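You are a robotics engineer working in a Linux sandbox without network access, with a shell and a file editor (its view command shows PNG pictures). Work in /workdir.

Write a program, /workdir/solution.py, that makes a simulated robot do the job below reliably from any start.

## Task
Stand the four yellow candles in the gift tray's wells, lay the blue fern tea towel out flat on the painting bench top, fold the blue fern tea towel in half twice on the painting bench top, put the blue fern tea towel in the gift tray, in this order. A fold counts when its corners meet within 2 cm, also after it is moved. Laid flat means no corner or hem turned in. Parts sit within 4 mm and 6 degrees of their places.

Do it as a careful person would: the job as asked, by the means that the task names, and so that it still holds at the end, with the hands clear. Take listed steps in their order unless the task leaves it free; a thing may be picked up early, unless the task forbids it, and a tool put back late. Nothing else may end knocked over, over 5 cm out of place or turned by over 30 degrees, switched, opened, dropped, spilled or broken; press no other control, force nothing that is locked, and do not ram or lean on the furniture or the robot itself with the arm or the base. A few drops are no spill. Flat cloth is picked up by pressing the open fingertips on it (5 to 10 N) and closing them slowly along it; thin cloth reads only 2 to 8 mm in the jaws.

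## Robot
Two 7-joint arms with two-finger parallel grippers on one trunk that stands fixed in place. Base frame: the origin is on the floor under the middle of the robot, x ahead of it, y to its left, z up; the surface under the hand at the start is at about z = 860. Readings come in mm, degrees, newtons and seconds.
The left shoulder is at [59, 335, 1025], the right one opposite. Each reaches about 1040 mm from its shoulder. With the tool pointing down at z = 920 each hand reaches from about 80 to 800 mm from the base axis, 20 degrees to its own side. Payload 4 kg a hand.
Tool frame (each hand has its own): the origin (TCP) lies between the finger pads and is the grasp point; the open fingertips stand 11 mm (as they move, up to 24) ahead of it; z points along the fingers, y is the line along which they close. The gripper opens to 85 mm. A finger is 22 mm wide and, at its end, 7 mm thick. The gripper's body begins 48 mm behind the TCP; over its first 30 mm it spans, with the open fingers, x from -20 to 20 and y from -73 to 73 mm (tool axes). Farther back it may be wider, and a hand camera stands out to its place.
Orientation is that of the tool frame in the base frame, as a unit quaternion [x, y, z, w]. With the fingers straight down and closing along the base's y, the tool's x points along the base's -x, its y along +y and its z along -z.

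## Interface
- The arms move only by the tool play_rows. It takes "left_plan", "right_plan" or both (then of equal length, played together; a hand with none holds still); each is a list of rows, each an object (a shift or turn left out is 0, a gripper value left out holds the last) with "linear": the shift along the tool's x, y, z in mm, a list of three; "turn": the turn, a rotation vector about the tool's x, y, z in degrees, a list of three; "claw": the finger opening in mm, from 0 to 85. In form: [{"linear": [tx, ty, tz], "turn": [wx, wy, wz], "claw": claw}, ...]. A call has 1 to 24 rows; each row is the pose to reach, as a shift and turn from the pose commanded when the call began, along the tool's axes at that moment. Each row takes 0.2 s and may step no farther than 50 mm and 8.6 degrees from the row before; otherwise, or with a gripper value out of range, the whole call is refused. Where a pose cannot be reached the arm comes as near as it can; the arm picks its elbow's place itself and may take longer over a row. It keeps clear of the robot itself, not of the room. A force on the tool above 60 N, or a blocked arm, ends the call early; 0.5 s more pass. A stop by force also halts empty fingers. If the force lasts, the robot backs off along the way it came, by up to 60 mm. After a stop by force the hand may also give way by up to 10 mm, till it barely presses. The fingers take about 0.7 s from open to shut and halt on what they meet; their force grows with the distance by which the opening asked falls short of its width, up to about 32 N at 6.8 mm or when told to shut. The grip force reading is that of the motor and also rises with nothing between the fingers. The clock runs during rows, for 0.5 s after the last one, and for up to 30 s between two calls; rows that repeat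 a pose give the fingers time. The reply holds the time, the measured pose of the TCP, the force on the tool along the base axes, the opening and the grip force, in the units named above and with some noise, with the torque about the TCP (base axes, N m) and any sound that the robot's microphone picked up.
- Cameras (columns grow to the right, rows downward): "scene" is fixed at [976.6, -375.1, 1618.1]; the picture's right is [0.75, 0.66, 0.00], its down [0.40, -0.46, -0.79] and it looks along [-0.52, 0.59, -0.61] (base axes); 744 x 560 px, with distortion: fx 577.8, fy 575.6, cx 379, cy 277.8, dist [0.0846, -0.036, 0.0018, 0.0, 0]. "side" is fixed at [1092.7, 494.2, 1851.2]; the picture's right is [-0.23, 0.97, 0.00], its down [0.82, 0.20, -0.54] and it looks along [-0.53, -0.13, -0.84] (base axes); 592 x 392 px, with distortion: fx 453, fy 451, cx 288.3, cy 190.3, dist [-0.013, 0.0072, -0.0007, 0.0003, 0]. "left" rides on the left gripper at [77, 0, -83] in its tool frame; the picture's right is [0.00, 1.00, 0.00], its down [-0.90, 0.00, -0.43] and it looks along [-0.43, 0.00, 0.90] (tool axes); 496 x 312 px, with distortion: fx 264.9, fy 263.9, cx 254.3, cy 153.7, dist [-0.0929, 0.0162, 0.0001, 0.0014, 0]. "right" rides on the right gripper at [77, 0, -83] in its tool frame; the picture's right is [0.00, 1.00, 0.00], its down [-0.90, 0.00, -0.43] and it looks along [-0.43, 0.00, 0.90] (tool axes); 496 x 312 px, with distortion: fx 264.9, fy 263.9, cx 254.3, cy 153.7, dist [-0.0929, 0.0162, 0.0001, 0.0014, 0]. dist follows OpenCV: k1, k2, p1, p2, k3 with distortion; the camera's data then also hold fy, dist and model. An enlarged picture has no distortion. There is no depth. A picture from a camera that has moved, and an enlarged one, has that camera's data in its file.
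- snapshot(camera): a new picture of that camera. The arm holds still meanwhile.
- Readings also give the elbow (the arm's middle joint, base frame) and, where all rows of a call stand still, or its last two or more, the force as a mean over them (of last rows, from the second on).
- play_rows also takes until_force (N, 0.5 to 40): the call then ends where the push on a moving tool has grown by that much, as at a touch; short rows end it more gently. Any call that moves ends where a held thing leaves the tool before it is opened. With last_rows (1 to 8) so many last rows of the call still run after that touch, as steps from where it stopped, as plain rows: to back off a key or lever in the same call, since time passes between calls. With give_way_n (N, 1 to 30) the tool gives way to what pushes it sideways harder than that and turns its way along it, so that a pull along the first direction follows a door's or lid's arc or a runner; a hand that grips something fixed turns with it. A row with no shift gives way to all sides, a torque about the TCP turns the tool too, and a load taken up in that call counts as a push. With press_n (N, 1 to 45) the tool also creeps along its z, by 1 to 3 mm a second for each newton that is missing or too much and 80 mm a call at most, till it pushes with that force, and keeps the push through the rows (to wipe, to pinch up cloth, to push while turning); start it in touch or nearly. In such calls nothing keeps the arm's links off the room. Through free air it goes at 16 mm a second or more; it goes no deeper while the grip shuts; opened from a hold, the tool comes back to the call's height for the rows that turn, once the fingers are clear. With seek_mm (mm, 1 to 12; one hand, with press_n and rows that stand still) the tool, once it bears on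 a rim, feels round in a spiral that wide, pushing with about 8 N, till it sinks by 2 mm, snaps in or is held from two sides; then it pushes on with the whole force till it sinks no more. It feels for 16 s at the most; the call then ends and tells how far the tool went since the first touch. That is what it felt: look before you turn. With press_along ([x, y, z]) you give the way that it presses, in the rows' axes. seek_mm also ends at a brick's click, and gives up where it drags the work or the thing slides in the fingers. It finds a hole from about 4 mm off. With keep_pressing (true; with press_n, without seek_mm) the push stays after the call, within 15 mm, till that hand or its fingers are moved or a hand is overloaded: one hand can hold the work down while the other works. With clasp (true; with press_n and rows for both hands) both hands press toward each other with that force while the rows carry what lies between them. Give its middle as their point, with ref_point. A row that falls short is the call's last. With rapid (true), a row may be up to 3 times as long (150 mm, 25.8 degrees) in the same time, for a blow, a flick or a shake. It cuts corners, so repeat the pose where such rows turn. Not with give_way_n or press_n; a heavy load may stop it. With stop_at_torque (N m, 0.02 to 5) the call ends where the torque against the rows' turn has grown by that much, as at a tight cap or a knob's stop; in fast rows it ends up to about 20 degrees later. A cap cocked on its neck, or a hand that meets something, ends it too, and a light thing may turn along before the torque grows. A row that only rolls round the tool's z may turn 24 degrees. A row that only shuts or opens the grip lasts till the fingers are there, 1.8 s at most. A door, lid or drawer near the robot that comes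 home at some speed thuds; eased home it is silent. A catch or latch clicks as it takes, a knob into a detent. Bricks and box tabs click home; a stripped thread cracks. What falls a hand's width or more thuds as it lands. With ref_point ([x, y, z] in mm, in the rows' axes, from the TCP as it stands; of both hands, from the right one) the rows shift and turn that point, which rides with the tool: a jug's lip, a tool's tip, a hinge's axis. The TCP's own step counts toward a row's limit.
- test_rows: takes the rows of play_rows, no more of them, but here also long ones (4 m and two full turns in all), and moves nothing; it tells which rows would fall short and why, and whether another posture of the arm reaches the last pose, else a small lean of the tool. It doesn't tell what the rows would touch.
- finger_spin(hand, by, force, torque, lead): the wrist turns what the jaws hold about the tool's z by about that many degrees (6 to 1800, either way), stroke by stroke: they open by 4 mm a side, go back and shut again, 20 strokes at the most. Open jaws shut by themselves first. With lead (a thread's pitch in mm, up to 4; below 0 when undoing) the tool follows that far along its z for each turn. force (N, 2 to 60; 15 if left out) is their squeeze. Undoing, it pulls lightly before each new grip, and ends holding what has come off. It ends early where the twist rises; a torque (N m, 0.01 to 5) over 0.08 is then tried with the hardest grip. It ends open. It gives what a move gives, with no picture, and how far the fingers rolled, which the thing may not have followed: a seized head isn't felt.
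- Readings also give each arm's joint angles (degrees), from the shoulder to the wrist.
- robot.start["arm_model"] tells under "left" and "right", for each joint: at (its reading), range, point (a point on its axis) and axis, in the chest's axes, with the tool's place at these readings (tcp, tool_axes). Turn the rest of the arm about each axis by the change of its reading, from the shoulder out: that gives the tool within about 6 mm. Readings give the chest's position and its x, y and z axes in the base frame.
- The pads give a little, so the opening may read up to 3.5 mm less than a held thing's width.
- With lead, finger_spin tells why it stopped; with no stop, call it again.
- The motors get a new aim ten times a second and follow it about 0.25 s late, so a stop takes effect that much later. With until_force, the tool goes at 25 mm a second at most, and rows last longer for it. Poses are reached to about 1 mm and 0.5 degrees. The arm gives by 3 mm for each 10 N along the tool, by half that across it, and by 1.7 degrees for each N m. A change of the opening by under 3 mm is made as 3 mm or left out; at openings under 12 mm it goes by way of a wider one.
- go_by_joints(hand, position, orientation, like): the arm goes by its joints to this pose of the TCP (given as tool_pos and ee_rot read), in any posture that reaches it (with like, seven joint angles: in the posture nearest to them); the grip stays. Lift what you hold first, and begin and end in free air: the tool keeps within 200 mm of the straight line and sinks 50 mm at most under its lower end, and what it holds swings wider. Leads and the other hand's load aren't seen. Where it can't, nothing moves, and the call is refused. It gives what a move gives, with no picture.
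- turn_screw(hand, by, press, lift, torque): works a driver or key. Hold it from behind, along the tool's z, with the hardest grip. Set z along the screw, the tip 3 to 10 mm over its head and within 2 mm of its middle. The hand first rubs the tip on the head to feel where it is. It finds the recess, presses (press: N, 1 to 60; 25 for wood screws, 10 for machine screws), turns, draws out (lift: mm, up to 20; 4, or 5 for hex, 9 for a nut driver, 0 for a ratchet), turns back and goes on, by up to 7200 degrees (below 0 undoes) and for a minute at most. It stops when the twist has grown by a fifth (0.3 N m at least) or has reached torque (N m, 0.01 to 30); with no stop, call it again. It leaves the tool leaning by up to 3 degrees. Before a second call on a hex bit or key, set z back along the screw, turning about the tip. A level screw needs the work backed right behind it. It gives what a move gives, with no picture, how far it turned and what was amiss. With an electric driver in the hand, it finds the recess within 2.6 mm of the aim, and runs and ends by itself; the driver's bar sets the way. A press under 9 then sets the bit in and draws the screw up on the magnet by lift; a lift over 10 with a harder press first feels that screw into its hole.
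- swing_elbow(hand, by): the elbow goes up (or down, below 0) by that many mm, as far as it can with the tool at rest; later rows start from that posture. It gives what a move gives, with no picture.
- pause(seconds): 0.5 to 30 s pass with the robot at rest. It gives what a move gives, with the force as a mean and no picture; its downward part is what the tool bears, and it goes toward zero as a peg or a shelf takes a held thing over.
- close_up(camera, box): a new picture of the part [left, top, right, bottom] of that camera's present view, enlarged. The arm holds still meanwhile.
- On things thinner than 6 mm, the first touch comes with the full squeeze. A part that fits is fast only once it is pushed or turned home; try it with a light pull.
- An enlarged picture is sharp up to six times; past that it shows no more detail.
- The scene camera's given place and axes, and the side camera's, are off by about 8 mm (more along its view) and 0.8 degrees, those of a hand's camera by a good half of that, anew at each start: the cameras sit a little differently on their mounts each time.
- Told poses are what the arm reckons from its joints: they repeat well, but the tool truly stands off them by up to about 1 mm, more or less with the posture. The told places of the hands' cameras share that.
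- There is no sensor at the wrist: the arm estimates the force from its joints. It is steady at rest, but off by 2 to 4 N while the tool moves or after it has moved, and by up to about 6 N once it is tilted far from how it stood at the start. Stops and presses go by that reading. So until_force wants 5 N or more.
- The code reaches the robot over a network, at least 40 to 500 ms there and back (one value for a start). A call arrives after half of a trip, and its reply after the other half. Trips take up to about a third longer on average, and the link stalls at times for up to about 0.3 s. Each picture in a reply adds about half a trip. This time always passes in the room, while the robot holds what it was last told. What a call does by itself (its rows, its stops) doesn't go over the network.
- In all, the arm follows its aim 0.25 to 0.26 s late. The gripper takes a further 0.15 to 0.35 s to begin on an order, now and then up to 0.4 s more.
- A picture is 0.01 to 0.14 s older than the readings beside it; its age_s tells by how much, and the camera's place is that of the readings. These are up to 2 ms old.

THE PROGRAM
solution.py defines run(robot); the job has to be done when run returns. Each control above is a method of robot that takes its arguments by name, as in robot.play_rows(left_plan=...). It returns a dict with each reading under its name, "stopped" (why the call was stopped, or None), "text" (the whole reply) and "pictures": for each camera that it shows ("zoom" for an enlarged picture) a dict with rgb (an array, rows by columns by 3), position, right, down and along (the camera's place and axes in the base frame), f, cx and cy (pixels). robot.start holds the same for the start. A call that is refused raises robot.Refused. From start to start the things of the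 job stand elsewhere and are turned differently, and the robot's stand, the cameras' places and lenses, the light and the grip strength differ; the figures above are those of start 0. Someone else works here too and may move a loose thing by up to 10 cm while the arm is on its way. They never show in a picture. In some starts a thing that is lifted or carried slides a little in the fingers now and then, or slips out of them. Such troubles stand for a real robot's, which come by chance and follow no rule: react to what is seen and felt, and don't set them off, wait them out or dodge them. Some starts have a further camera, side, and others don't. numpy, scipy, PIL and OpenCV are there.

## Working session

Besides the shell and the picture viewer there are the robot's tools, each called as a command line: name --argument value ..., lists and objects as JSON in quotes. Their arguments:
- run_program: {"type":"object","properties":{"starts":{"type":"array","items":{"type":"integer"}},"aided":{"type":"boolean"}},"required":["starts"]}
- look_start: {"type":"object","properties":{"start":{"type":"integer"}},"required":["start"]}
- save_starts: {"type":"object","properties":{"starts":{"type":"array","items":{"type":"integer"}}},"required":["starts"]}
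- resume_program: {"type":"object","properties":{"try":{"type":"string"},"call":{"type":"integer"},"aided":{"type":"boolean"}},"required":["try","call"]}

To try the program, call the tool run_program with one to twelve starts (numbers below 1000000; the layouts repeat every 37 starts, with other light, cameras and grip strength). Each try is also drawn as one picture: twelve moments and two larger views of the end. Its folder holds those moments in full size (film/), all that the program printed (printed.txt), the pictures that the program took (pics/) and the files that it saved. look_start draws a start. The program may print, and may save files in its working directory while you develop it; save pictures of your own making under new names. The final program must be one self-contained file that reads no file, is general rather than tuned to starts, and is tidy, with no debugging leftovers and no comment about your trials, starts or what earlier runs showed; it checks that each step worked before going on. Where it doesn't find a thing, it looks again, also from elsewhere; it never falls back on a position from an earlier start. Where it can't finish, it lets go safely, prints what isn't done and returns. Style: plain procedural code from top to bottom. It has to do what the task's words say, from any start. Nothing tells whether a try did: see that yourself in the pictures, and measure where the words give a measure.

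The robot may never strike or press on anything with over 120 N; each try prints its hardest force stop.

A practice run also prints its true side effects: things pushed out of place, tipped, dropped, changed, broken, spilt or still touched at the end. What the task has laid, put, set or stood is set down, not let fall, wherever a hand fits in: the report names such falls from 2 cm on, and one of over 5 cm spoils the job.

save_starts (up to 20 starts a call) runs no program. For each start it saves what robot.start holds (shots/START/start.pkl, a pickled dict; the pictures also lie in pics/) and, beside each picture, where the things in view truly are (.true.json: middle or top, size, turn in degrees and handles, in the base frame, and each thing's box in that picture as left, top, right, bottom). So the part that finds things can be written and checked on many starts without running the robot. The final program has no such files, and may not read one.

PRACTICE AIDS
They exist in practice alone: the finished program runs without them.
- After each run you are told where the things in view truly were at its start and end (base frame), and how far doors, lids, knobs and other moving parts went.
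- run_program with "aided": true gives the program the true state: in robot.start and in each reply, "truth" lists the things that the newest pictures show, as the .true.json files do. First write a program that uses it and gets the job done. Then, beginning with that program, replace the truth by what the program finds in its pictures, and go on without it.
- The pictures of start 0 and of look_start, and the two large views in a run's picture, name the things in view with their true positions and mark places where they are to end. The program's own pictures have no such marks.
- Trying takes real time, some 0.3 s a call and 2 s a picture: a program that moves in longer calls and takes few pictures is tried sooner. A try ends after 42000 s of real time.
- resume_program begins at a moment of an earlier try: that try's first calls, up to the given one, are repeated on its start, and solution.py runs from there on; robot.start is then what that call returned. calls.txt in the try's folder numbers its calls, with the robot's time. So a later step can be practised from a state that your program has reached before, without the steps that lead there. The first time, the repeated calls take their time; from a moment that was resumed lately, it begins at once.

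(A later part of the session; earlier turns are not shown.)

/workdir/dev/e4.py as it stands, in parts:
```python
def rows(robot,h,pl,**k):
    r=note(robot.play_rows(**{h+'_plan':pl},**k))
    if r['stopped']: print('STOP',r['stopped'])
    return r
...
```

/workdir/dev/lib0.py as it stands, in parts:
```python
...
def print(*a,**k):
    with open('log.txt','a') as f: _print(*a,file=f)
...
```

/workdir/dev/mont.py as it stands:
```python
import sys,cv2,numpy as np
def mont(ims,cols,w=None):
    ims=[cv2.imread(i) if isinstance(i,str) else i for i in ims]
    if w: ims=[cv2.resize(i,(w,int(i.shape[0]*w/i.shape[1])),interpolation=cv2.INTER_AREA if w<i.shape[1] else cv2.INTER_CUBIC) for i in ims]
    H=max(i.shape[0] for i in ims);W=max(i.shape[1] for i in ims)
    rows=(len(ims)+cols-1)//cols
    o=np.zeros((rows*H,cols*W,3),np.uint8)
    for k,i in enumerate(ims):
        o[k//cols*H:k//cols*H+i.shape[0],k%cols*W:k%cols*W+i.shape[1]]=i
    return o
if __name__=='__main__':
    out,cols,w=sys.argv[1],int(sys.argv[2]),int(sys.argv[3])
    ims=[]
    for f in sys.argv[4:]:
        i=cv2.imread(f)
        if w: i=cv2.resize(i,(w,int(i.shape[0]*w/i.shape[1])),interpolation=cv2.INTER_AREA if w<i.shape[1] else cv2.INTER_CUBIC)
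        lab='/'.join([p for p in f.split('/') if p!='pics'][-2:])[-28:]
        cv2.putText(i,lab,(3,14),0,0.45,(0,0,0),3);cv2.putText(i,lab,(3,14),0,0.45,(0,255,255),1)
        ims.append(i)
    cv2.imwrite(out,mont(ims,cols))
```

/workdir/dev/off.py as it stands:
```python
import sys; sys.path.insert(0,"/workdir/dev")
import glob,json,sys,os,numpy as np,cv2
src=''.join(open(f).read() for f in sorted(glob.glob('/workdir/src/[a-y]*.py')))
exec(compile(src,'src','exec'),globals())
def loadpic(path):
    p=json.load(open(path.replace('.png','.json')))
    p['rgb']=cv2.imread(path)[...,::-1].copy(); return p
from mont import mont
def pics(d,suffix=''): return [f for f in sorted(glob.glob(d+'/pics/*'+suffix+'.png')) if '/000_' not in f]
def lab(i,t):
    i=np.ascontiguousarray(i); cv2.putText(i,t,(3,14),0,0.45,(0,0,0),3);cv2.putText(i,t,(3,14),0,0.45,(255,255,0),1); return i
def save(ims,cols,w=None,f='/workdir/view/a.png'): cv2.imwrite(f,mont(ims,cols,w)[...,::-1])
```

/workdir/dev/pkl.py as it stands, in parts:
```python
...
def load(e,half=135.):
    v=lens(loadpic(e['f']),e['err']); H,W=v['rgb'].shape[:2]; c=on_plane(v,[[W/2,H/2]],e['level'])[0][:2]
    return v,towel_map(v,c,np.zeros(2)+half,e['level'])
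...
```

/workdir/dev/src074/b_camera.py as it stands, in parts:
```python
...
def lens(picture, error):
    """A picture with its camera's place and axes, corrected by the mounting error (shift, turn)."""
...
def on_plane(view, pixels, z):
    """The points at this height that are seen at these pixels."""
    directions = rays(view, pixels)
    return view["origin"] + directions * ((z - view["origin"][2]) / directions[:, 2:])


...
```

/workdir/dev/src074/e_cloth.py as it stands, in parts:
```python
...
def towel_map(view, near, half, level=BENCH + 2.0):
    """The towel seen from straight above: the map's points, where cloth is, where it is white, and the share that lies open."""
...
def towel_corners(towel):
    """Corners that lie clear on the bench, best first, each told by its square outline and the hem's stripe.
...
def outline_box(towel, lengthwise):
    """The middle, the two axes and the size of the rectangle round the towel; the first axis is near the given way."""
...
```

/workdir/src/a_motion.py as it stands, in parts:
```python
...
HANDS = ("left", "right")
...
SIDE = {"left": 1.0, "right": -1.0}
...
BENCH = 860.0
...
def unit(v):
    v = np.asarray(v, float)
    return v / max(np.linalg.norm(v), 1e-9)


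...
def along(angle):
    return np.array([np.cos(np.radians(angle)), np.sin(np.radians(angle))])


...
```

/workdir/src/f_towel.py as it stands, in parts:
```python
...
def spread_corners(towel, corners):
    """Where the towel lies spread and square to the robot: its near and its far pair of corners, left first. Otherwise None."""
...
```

View /workdir/view/a.png

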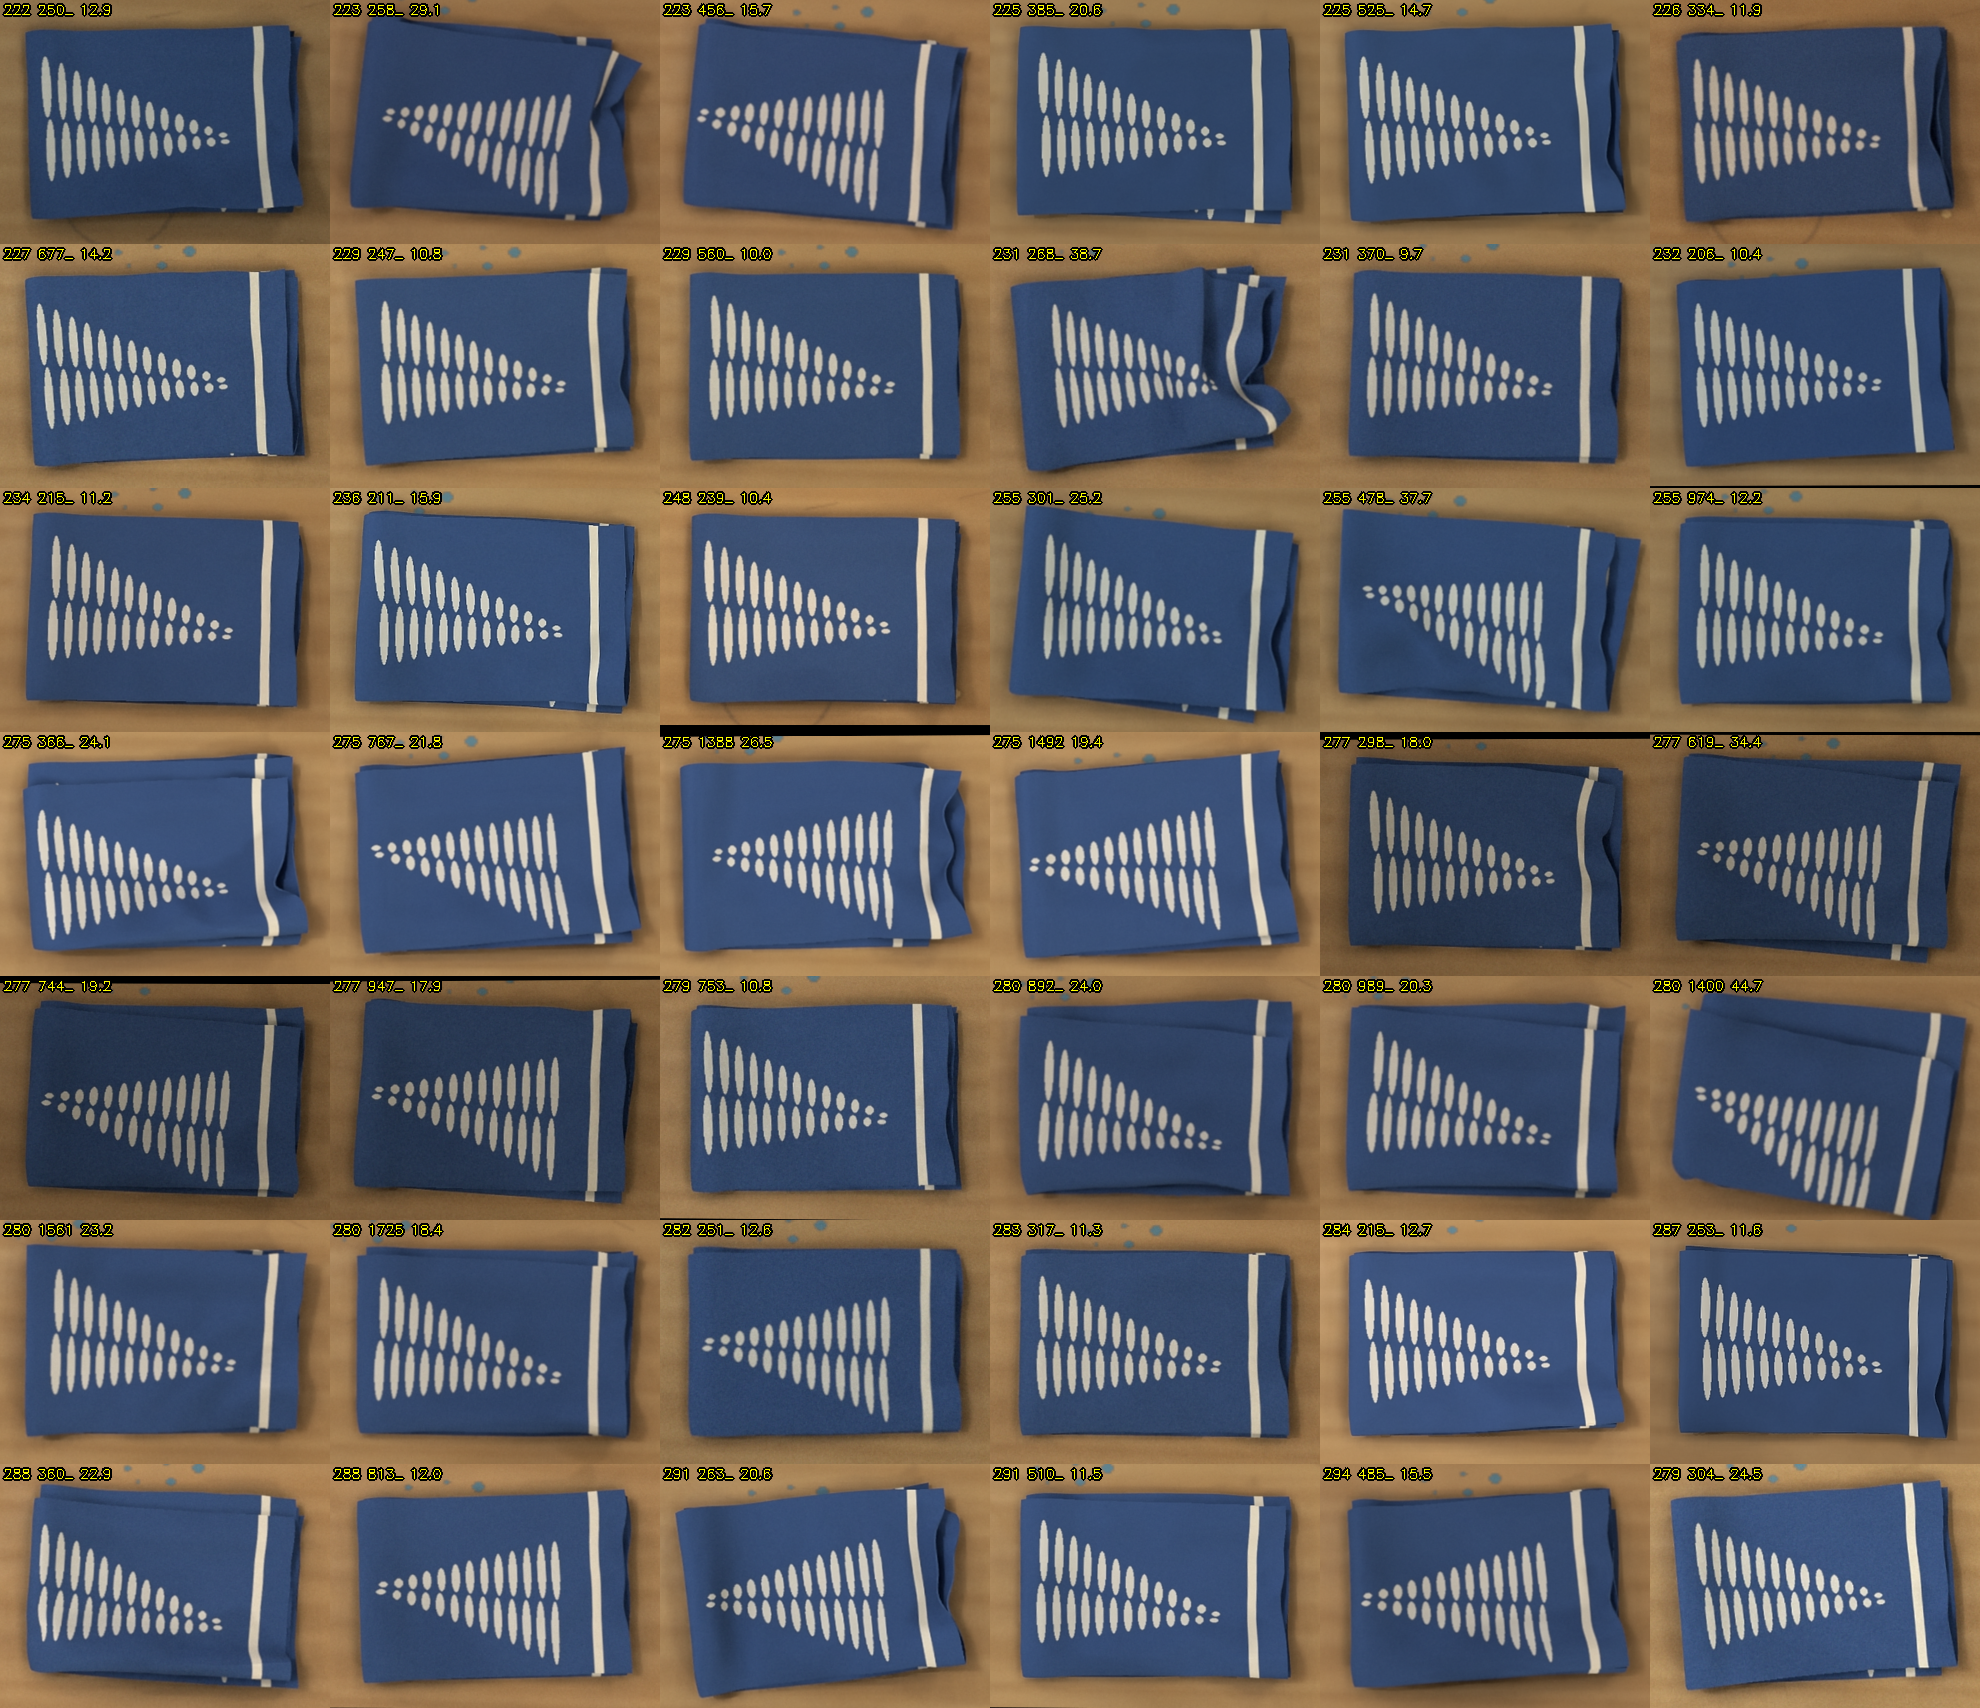

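```bash
cd /workdir; cat dev/y8.py; cat dev/errs.json | head -c 1500; echo; ls runs/074_start280/pics | grep png | sort -n | awk -F_ '$1>=850 && $1<=892' | tr '\n' ' '; cat runs/074_start280/pics/$(ls runs/074_start280/pics | grep json | sort -n | awk -F_ '$1>=860' | head -1)
```

```text
# recover camera errors of a run by replaying its first pictures
exec(open('/workdir/dev/seq.py').read().split("if __name__")[0])
import pickle
s=open('/workdir/dev/smoke.py').read(); exec(s[s.index('class Done'):s.index('for d in sys.argv')])
res=json.load(open('/workdir/dev/errs.json')) if os.path.exists('/workdir/dev/errs.json') else {}
for d in sys.argv[1:]:
    n=int(d.split('start')[-1]); st=pickle.load(open('/workdir/shots/%d/start.pkl'%(n%37),'rb'))
    st['pictures']={h:loadpic(d+'/pics/000_%s.png'%h) for h in HANDS}
    Q={h:sorted([f for f in glob.glob(d+'/pics/*_%s.png'%h) if '/000_' not in f],key=lambda f:int(f.split('/')[-1].split('_')[0])) for h in HANDS}
    rb=Mock(st,None); rb.snapshot=lambda camera:dict(rb.r,pictures={camera:loadpic(Q[camera].pop(0))})
    state.clear(); keep(st); learn_lenses(rb); unwind_wrists(rb); survey(rb); share_out(rb)
    res[str(n)]={'error':{h:state['error'][h].round(2).tolist() for h in HANDS},'row':{h:float(state['finger row'][h]) for h in HANDS}}
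    print(n,res[str(n)])
json.dump(res,open('/workdir/dev/errs.json','w'))
{"275": {"error": {"left": [-1.92, 0.89, -2.62, -0.53, 0.37, 0.08], "right": [-4.06, 6.07, 9.94, 0.1, 0.01, -0.01]}, "row": {"left": 196.75, "right": 199.25}}, "277": {"error": {"left": [0.74, -0.54, 1.17, -0.3, 0.49, -0.09], "right": [-4.69, 3.84, 7.32, -0.92, 0.47, -0.08]}, "row": {"left": 202.75, "right": 189.0}}, "279": {"error": {"left": [-3.22, -3.23, 0.32, -0.09, 0.66, -0.21], "right": [-4.75, -0.24, -0.19, -0.02, 0.72, -0.04]}, "row": {"left": 208.75, "right": 201.5}}, "280": {"error": {"left": [1.27, 3.0, -0.52, -0.27, 0.32, 0.18], "right": [5.75, 3.48, -1.24, 0.1, -0.33, 0.11]}, "row": {"left": 193.25, "right": 193.75}}, "288": {"error": {"left": [-3.89, -3.0, -2.07, -0.53, 0.37, -0.14], "right": [0.14, -2.1, 1.61, -0.24, -0.23, -0.07]}, "row": {"left": 205.25, "right": 207.75}}, "291": {"error": {"left": [-3.49, 2.37, 0.3, -0.01, -0.27, 0.31], "right": [-3.13, -2.42, 0.22, -0.53, -0.02, -0.0]}, "row": {"left": 195.5, "right": 205.0}}, "294": {"error": {"left": [-1.06, 2.99, -0.74, -0.09, -0.04, 0.08], "right": [1.66, -1.2, 6.05, 0.2, -0.29, -0.05]}, "row": {"left": 199.25, "right": 209.5}}}
853_right.png 854_zoom.png 856_zoom.png 858_right.png 864_left.png 865_right.png 873_right.png 874_zoom.png 877_left.png 891_right.png 892_zoom.png {"position": [432.0, 253.7, 1057.8], "right": [0.972, -0.0102, -0.2348], "down": [0.0907, -0.9056, 0.4144], "along": [-0.2169, -0.424, -0.8793], "f": 264.9, "cx": 254.3, "cy": 153.7, "fy": 263.9, "dist": [-0.0929, 0.0162, 0.0001, 0.0014, 0], "model": "radial", "age_s": 0.046}
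```

```bash
cd /workdir; python3 dev/y8.py runs/074_start282 runs/074_start283 runs/074_start284 runs/074_start287 >/dev/null; cat > dev/z7.py <<'EOF'
exec(open('/workdir/dev/off.py').read())
import pickle
S=pickle.load(open('/tmp/seq074.pkl','rb')); E=json.load(open('/workdir/dev/errs.json')); rows=[]
num=lambda f:int(f.split('/')[-1].split('_')[0])
for d,s in S.items():
    if not s: continue
    err={h:np.array(v) for h,v in E[d[-3:]]['error'].items()}
    allp=sorted(pics(d),key=num)
    for i,x in enumerate(s):
        if x[2]==-1 and i+1<len(s) and .45<s[i+1][2]<.58:
            def tm(f,lev):
                v=lens(loadpic(f),err['right']); H,W=v['rgb'].shape[:2]; c=on_plane(v,[[W/2,H/2]],BENCH)[0]; return towel_map(v,c[:2],(200,280),lev)
            flat=tm(s[i-1][1],862.); pairs=spread_corners(flat,towel_corners(flat))
            if pairs is None: print('?'); continue
            near,far=(np.array([c['place'] for c in p]) for p in pairs); ahead=unit((far-near).sum(0))
            edge=json.load(open('/workdir/shots/%d/pics/000_scene.true.json'%(int(d[-3:])%37)))
            edge=[t for t in (edge if isinstance(edge,list) else edge['things']) if t['name']=='painting bench top' and 'top' in t][0]['top'][0]-440
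            pull=max(far[:,0].min()-edge-165,12); pred=far-pull*ahead
            mids=[f for f in allp if num(x[1])<num(f)<num(s[i+1][1])][1:3]
            strip=tm(s[i+1][1],863.); mid,ax,size=outline_box(strip,along(90.))
            cl=(strip['points'][strip['cloth']]); w=strip['points'][strip['white']]
            o='%s %4d pull %3.0f'%(d[-3:],num(s[i+1][1]),pull)
            for h,f,p in zip(HANDS,mids,pred):
                v=lens(loadpic(f),err[h]); cs=towel_corners(towel_map(v,p,110.))
                c=next((c for c in cs if c['score']>.5 and np.linalg.norm(c['place']-p)<60),None)
                q=p if c is None else c['place']
                u=(cl-mid)@ax[0]*SIDE[h]; sel=cl[u>size[0]/2-40]; top=np.percentile((sel-q)@ahead,99.5); low=np.percentile((sel-q)@ahead,.5)
                o+=' | %s score %.2f moved %+3.0f,%+3.0f  hem %+3.0f crease %+4.0f'%(h[0],0 if c is None else c['score'],*(q-p),top,low+125)
                if d[-3:] in sys.argv[1:] : rows.append(lab(loadpic(f)['rgb'],d[-3:]+' %d %s'%(num(f),h)))
            print(o)
if rows: save(rows,4)
EOF
python3 dev/z7.py 280
```

```text
Traceback (most recent call last):
  File "/workdir/dev/z7.py", line 13, in <module>
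    flat=tm(s[i-1][1],862.); pairs=spread_corners(flat,towel_corners(flat))
                                   ~~~~~~~~~~~~~~^^^^^^^^^^^^^^^^^^^^^^^^^^
  File "src", line 1309, in spread_corners
KeyError: 'edge'
```

```bash
cd /workdir; sed -i "s/^num=lambda/state['edge']=0.; num=lambda/" dev/z7.py; python3 dev/z7.py 280
```

```text
275  280 pull 128 | l score 0.95 moved  +9, -6  hem +11 crease  +21 | r score 1.00 moved +11,+10  hem +12 crease  +16
275  349 pull 130 | l score 0.97 moved +11, -5  hem  +3 crease   +3 | r score 0.98 moved +17,+12  hem +27 crease  +24
275  559 pull 112 | l score 1.00 moved +10, -6  hem  -3 crease   -2 | r score 1.00 moved  -5, -1  hem +11 crease  +12
275  659 pull 125 | l score 1.00 moved +18, -0  hem  -1 crease   -2 | r score 1.00 moved +26,+16  hem  +2 crease   +0
275  750 pull 113 | l score 1.00 moved +12, -9  hem  +1 crease   -2 | r score 1.00 moved  -3, -3  hem +11 crease  +12
275  928 pull 140 | l score 0.96 moved  +8, -4  hem  -5 crease   -2 | r score 1.00 moved +11, +6  hem +17 crease  +18
275 1019 pull 129 | l score 0.98 moved +12,-13  hem  +0 crease   +7 | r score 0.98 moved  -5, +2  hem +26 crease  +25
275 1190 pull 111 | l score 1.00 moved +27,-10  hem  -5 crease   -6 | r score 1.00 moved  +9, -1  hem  +2 crease   +2
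275 1372 pull 139 | l score 1.00 moved +14, +3  hem  +3 crease   +3 | r score 1.00 moved +12,+10  hem  +2 crease   +2
275 1476 pull 123 | l score 0.97 moved +12, +1  hem  +5 crease   +3 | r score 1.00 moved +10,+12  hem  +7 crease   +7
277  281 pull 148 | l score 1.00 moved +13, -6  hem  -2 crease   -3 | r score 1.00 moved  +9, +2  hem  -1 crease   -1
277  602 pull 125 | l score 1.00 moved +18, +3  hem +16 crease  +18 | r score 0.97 moved +11,+11  hem  -2 crease   -2
277  728 pull 127 | l score 0.95 moved +15, -4  hem +11 crease  +17 | r score 1.00 moved  +9, +6  hem  -2 crease   +0
277  931 pull 128 | l score 1.00 moved +14, -1  hem +12 crease  +11 | r score 0.97 moved  +8, +5  hem  -1 crease   -1
279  275 pull 125 | l score 1.00 moved +15, -9  hem  -6 crease   -6 | r score 1.00 moved +12, +0  hem  +2 crease   +3
279  408 pull 127 | l score 1.00 moved  +9, -4  hem +50 crease  +56 | r score 1.00 moved  -1, +6  hem  +1 crease   +1
279  476 pull 126 | l score 1.00 moved  +9, +2  hem  -2 crease   -2 | r score 1.00 moved +11, +8  hem  +1 crease   +1
279  657 pull 128 | l score 0.99 moved  +9, -5  hem  +0 crease   +2 | r score 1.00 moved +10, +2  hem  -2 crease   -2
279  734 pull 125 | l score 1.00 moved  +8, +0  hem  -0 crease   -0 | r score 1.00 moved  +7, +6  hem  +1 crease   +0
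280  278 pull 124 | l score 0.97 moved  -1, -0  hem  +6 crease   +5 | r score 0.94 moved +12, +6  hem  -4 crease   -1
280  357 pull 129 | l score 1.00 moved +12, +2  hem  +4 crease   +3 | r score 0.94 moved +10, +5  hem  +2 crease   +4
280  874 pull 109 | l score 1.00 moved  -7,+10  hem +25 crease  +21 | r score 1.00 moved +11,+15  hem  -1 crease   +2
280  970 pull 127 | l score 0.96 moved  +9, +3  hem +18 crease  +18 | r score 1.00 moved +11, +6  hem  -4 crease   -1
280 1093 pull 129 | l score 1.00 moved  +9, +2  hem +23 crease  +23 | r score 0.97 moved  +9, +5  hem  -6 crease   -3
280 1382 pull 108 | l score 1.00 moved -14, +3  hem +30 crease  +20 | r score 1.00 moved +12, +0  hem  +1 crease   +3
280 1543 pull 128 | l score 1.00 moved +10, -1  hem  +3 crease   +3 | r score 0.98 moved +11, +6  hem  -3 crease   -0
280 1707 pull 129 | l score 0.98 moved  +9, -5  hem  +5 crease   +7 | r score 0.88 moved +10, +3  hem  -2 crease   +0
282  234 pull 129 | l score 0.98 moved  +9, -2  hem  +2 crease   +4 | r score 1.00 moved  +9, +5  hem  +0 crease   -1
283  300 pull 130 | l score 1.00 moved +14, -3  hem  +0 crease   +0 | r score 1.00 moved +13, +8  hem  +0 crease   +2
284  197 pull 122 | l score 0.96 moved  +6, -9  hem  +1 crease   +1 | r score 0.94 moved  -3, -1  hem +11 crease  +15
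287  236 pull 126 | l score 0.98 moved +13,-11  hem  +1 crease   +0 | r score 0.96 moved  +9, +8  hem  -5 crease   -4
288  238 pull 129 | l score 1.00 moved +14, -4  hem  -0 crease   -1 | r score 0.98 moved  +9, +9  hem +15 crease  +12
288  341 pull 116 | l score 0.98 moved  +1, -1  hem +16 crease  +21 | r score 1.00 moved  +7,+10  hem  -2 crease   +5
288  627 pull 118 | l score 1.00 moved +11,+13  hem +11 crease  +10 | r score 1.00 moved +15,+18  hem  -5 crease   -3
288  797 pull 116 | l score 1.00 moved +15, -1  hem  +2 crease   +3 | r score 0.96 moved +15, +8  hem  -1 crease   +1
291  243 pull 115 | l score 1.00 moved  -8,+17  hem +13 crease  +13 | r score 1.00 moved  +3,+23  hem  +1 crease   +0
291  414 pull 126 | l score 1.00 moved +10, +4  hem  +0 crease   -1 | r score 0.96 moved  +9,+11  hem  +1 crease   +2
291  493 pull 131 | l score 1.00 moved +10, -7  hem  +3 crease   +2 | r score 0.99 moved  -9,-10  hem +10 crease  +15
294  251 pull 123 | l score 1.00 moved +16, -1  hem +70 crease  +95 | r score 0.97 moved  +4, +7  hem +11 crease  +18
294  318 pull 123 | l score 1.00 moved  +9, +2  hem  +5 crease   +2 | r score 0.98 moved  +9, +6  hem  +1 crease   +2
294  469 pull 126 | l score 1.00 moved +14, -0  hem  -1 crease   -1 | r score 1.00 moved  +8, +8  hem +16 crease  +17
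```

```bash
cd /workdir; python3 - <<'EOF'
s=open('dev/z7.py').read()
s=s.replace("if d[-3:] in sys.argv[1:] : rows.append(lab(loadpic(f)['rgb'],d[-3:]+' %d %s'%(num(f),h)))",
"if d[-3:] in sys.argv[1:] : rows.append((top,lab(cv2.resize(np.clip((loadpic(f)['rgb'][170:312,175:335]/255.)**.6*255,0,255).astype(np.uint8),None,fx=1.5,fy=1.5,interpolation=cv2.INTER_CUBIC),d[-3:]+' %d %s mv%+.0f hem%+.0f'%(num(f),h[0],(q-p)[0],top))))")
s=s.replace("if rows: save(rows,4)","if rows: save([r[1] for r in sorted(rows,key=lambda r:r[0])],8)").replace("            print(o)","            if len(sys.argv)<2: print(o)")
open('dev/z7.py','w').write(s)
EOF
python3 dev/z7.py 280 275 277 288
```

```text
(no output)
```

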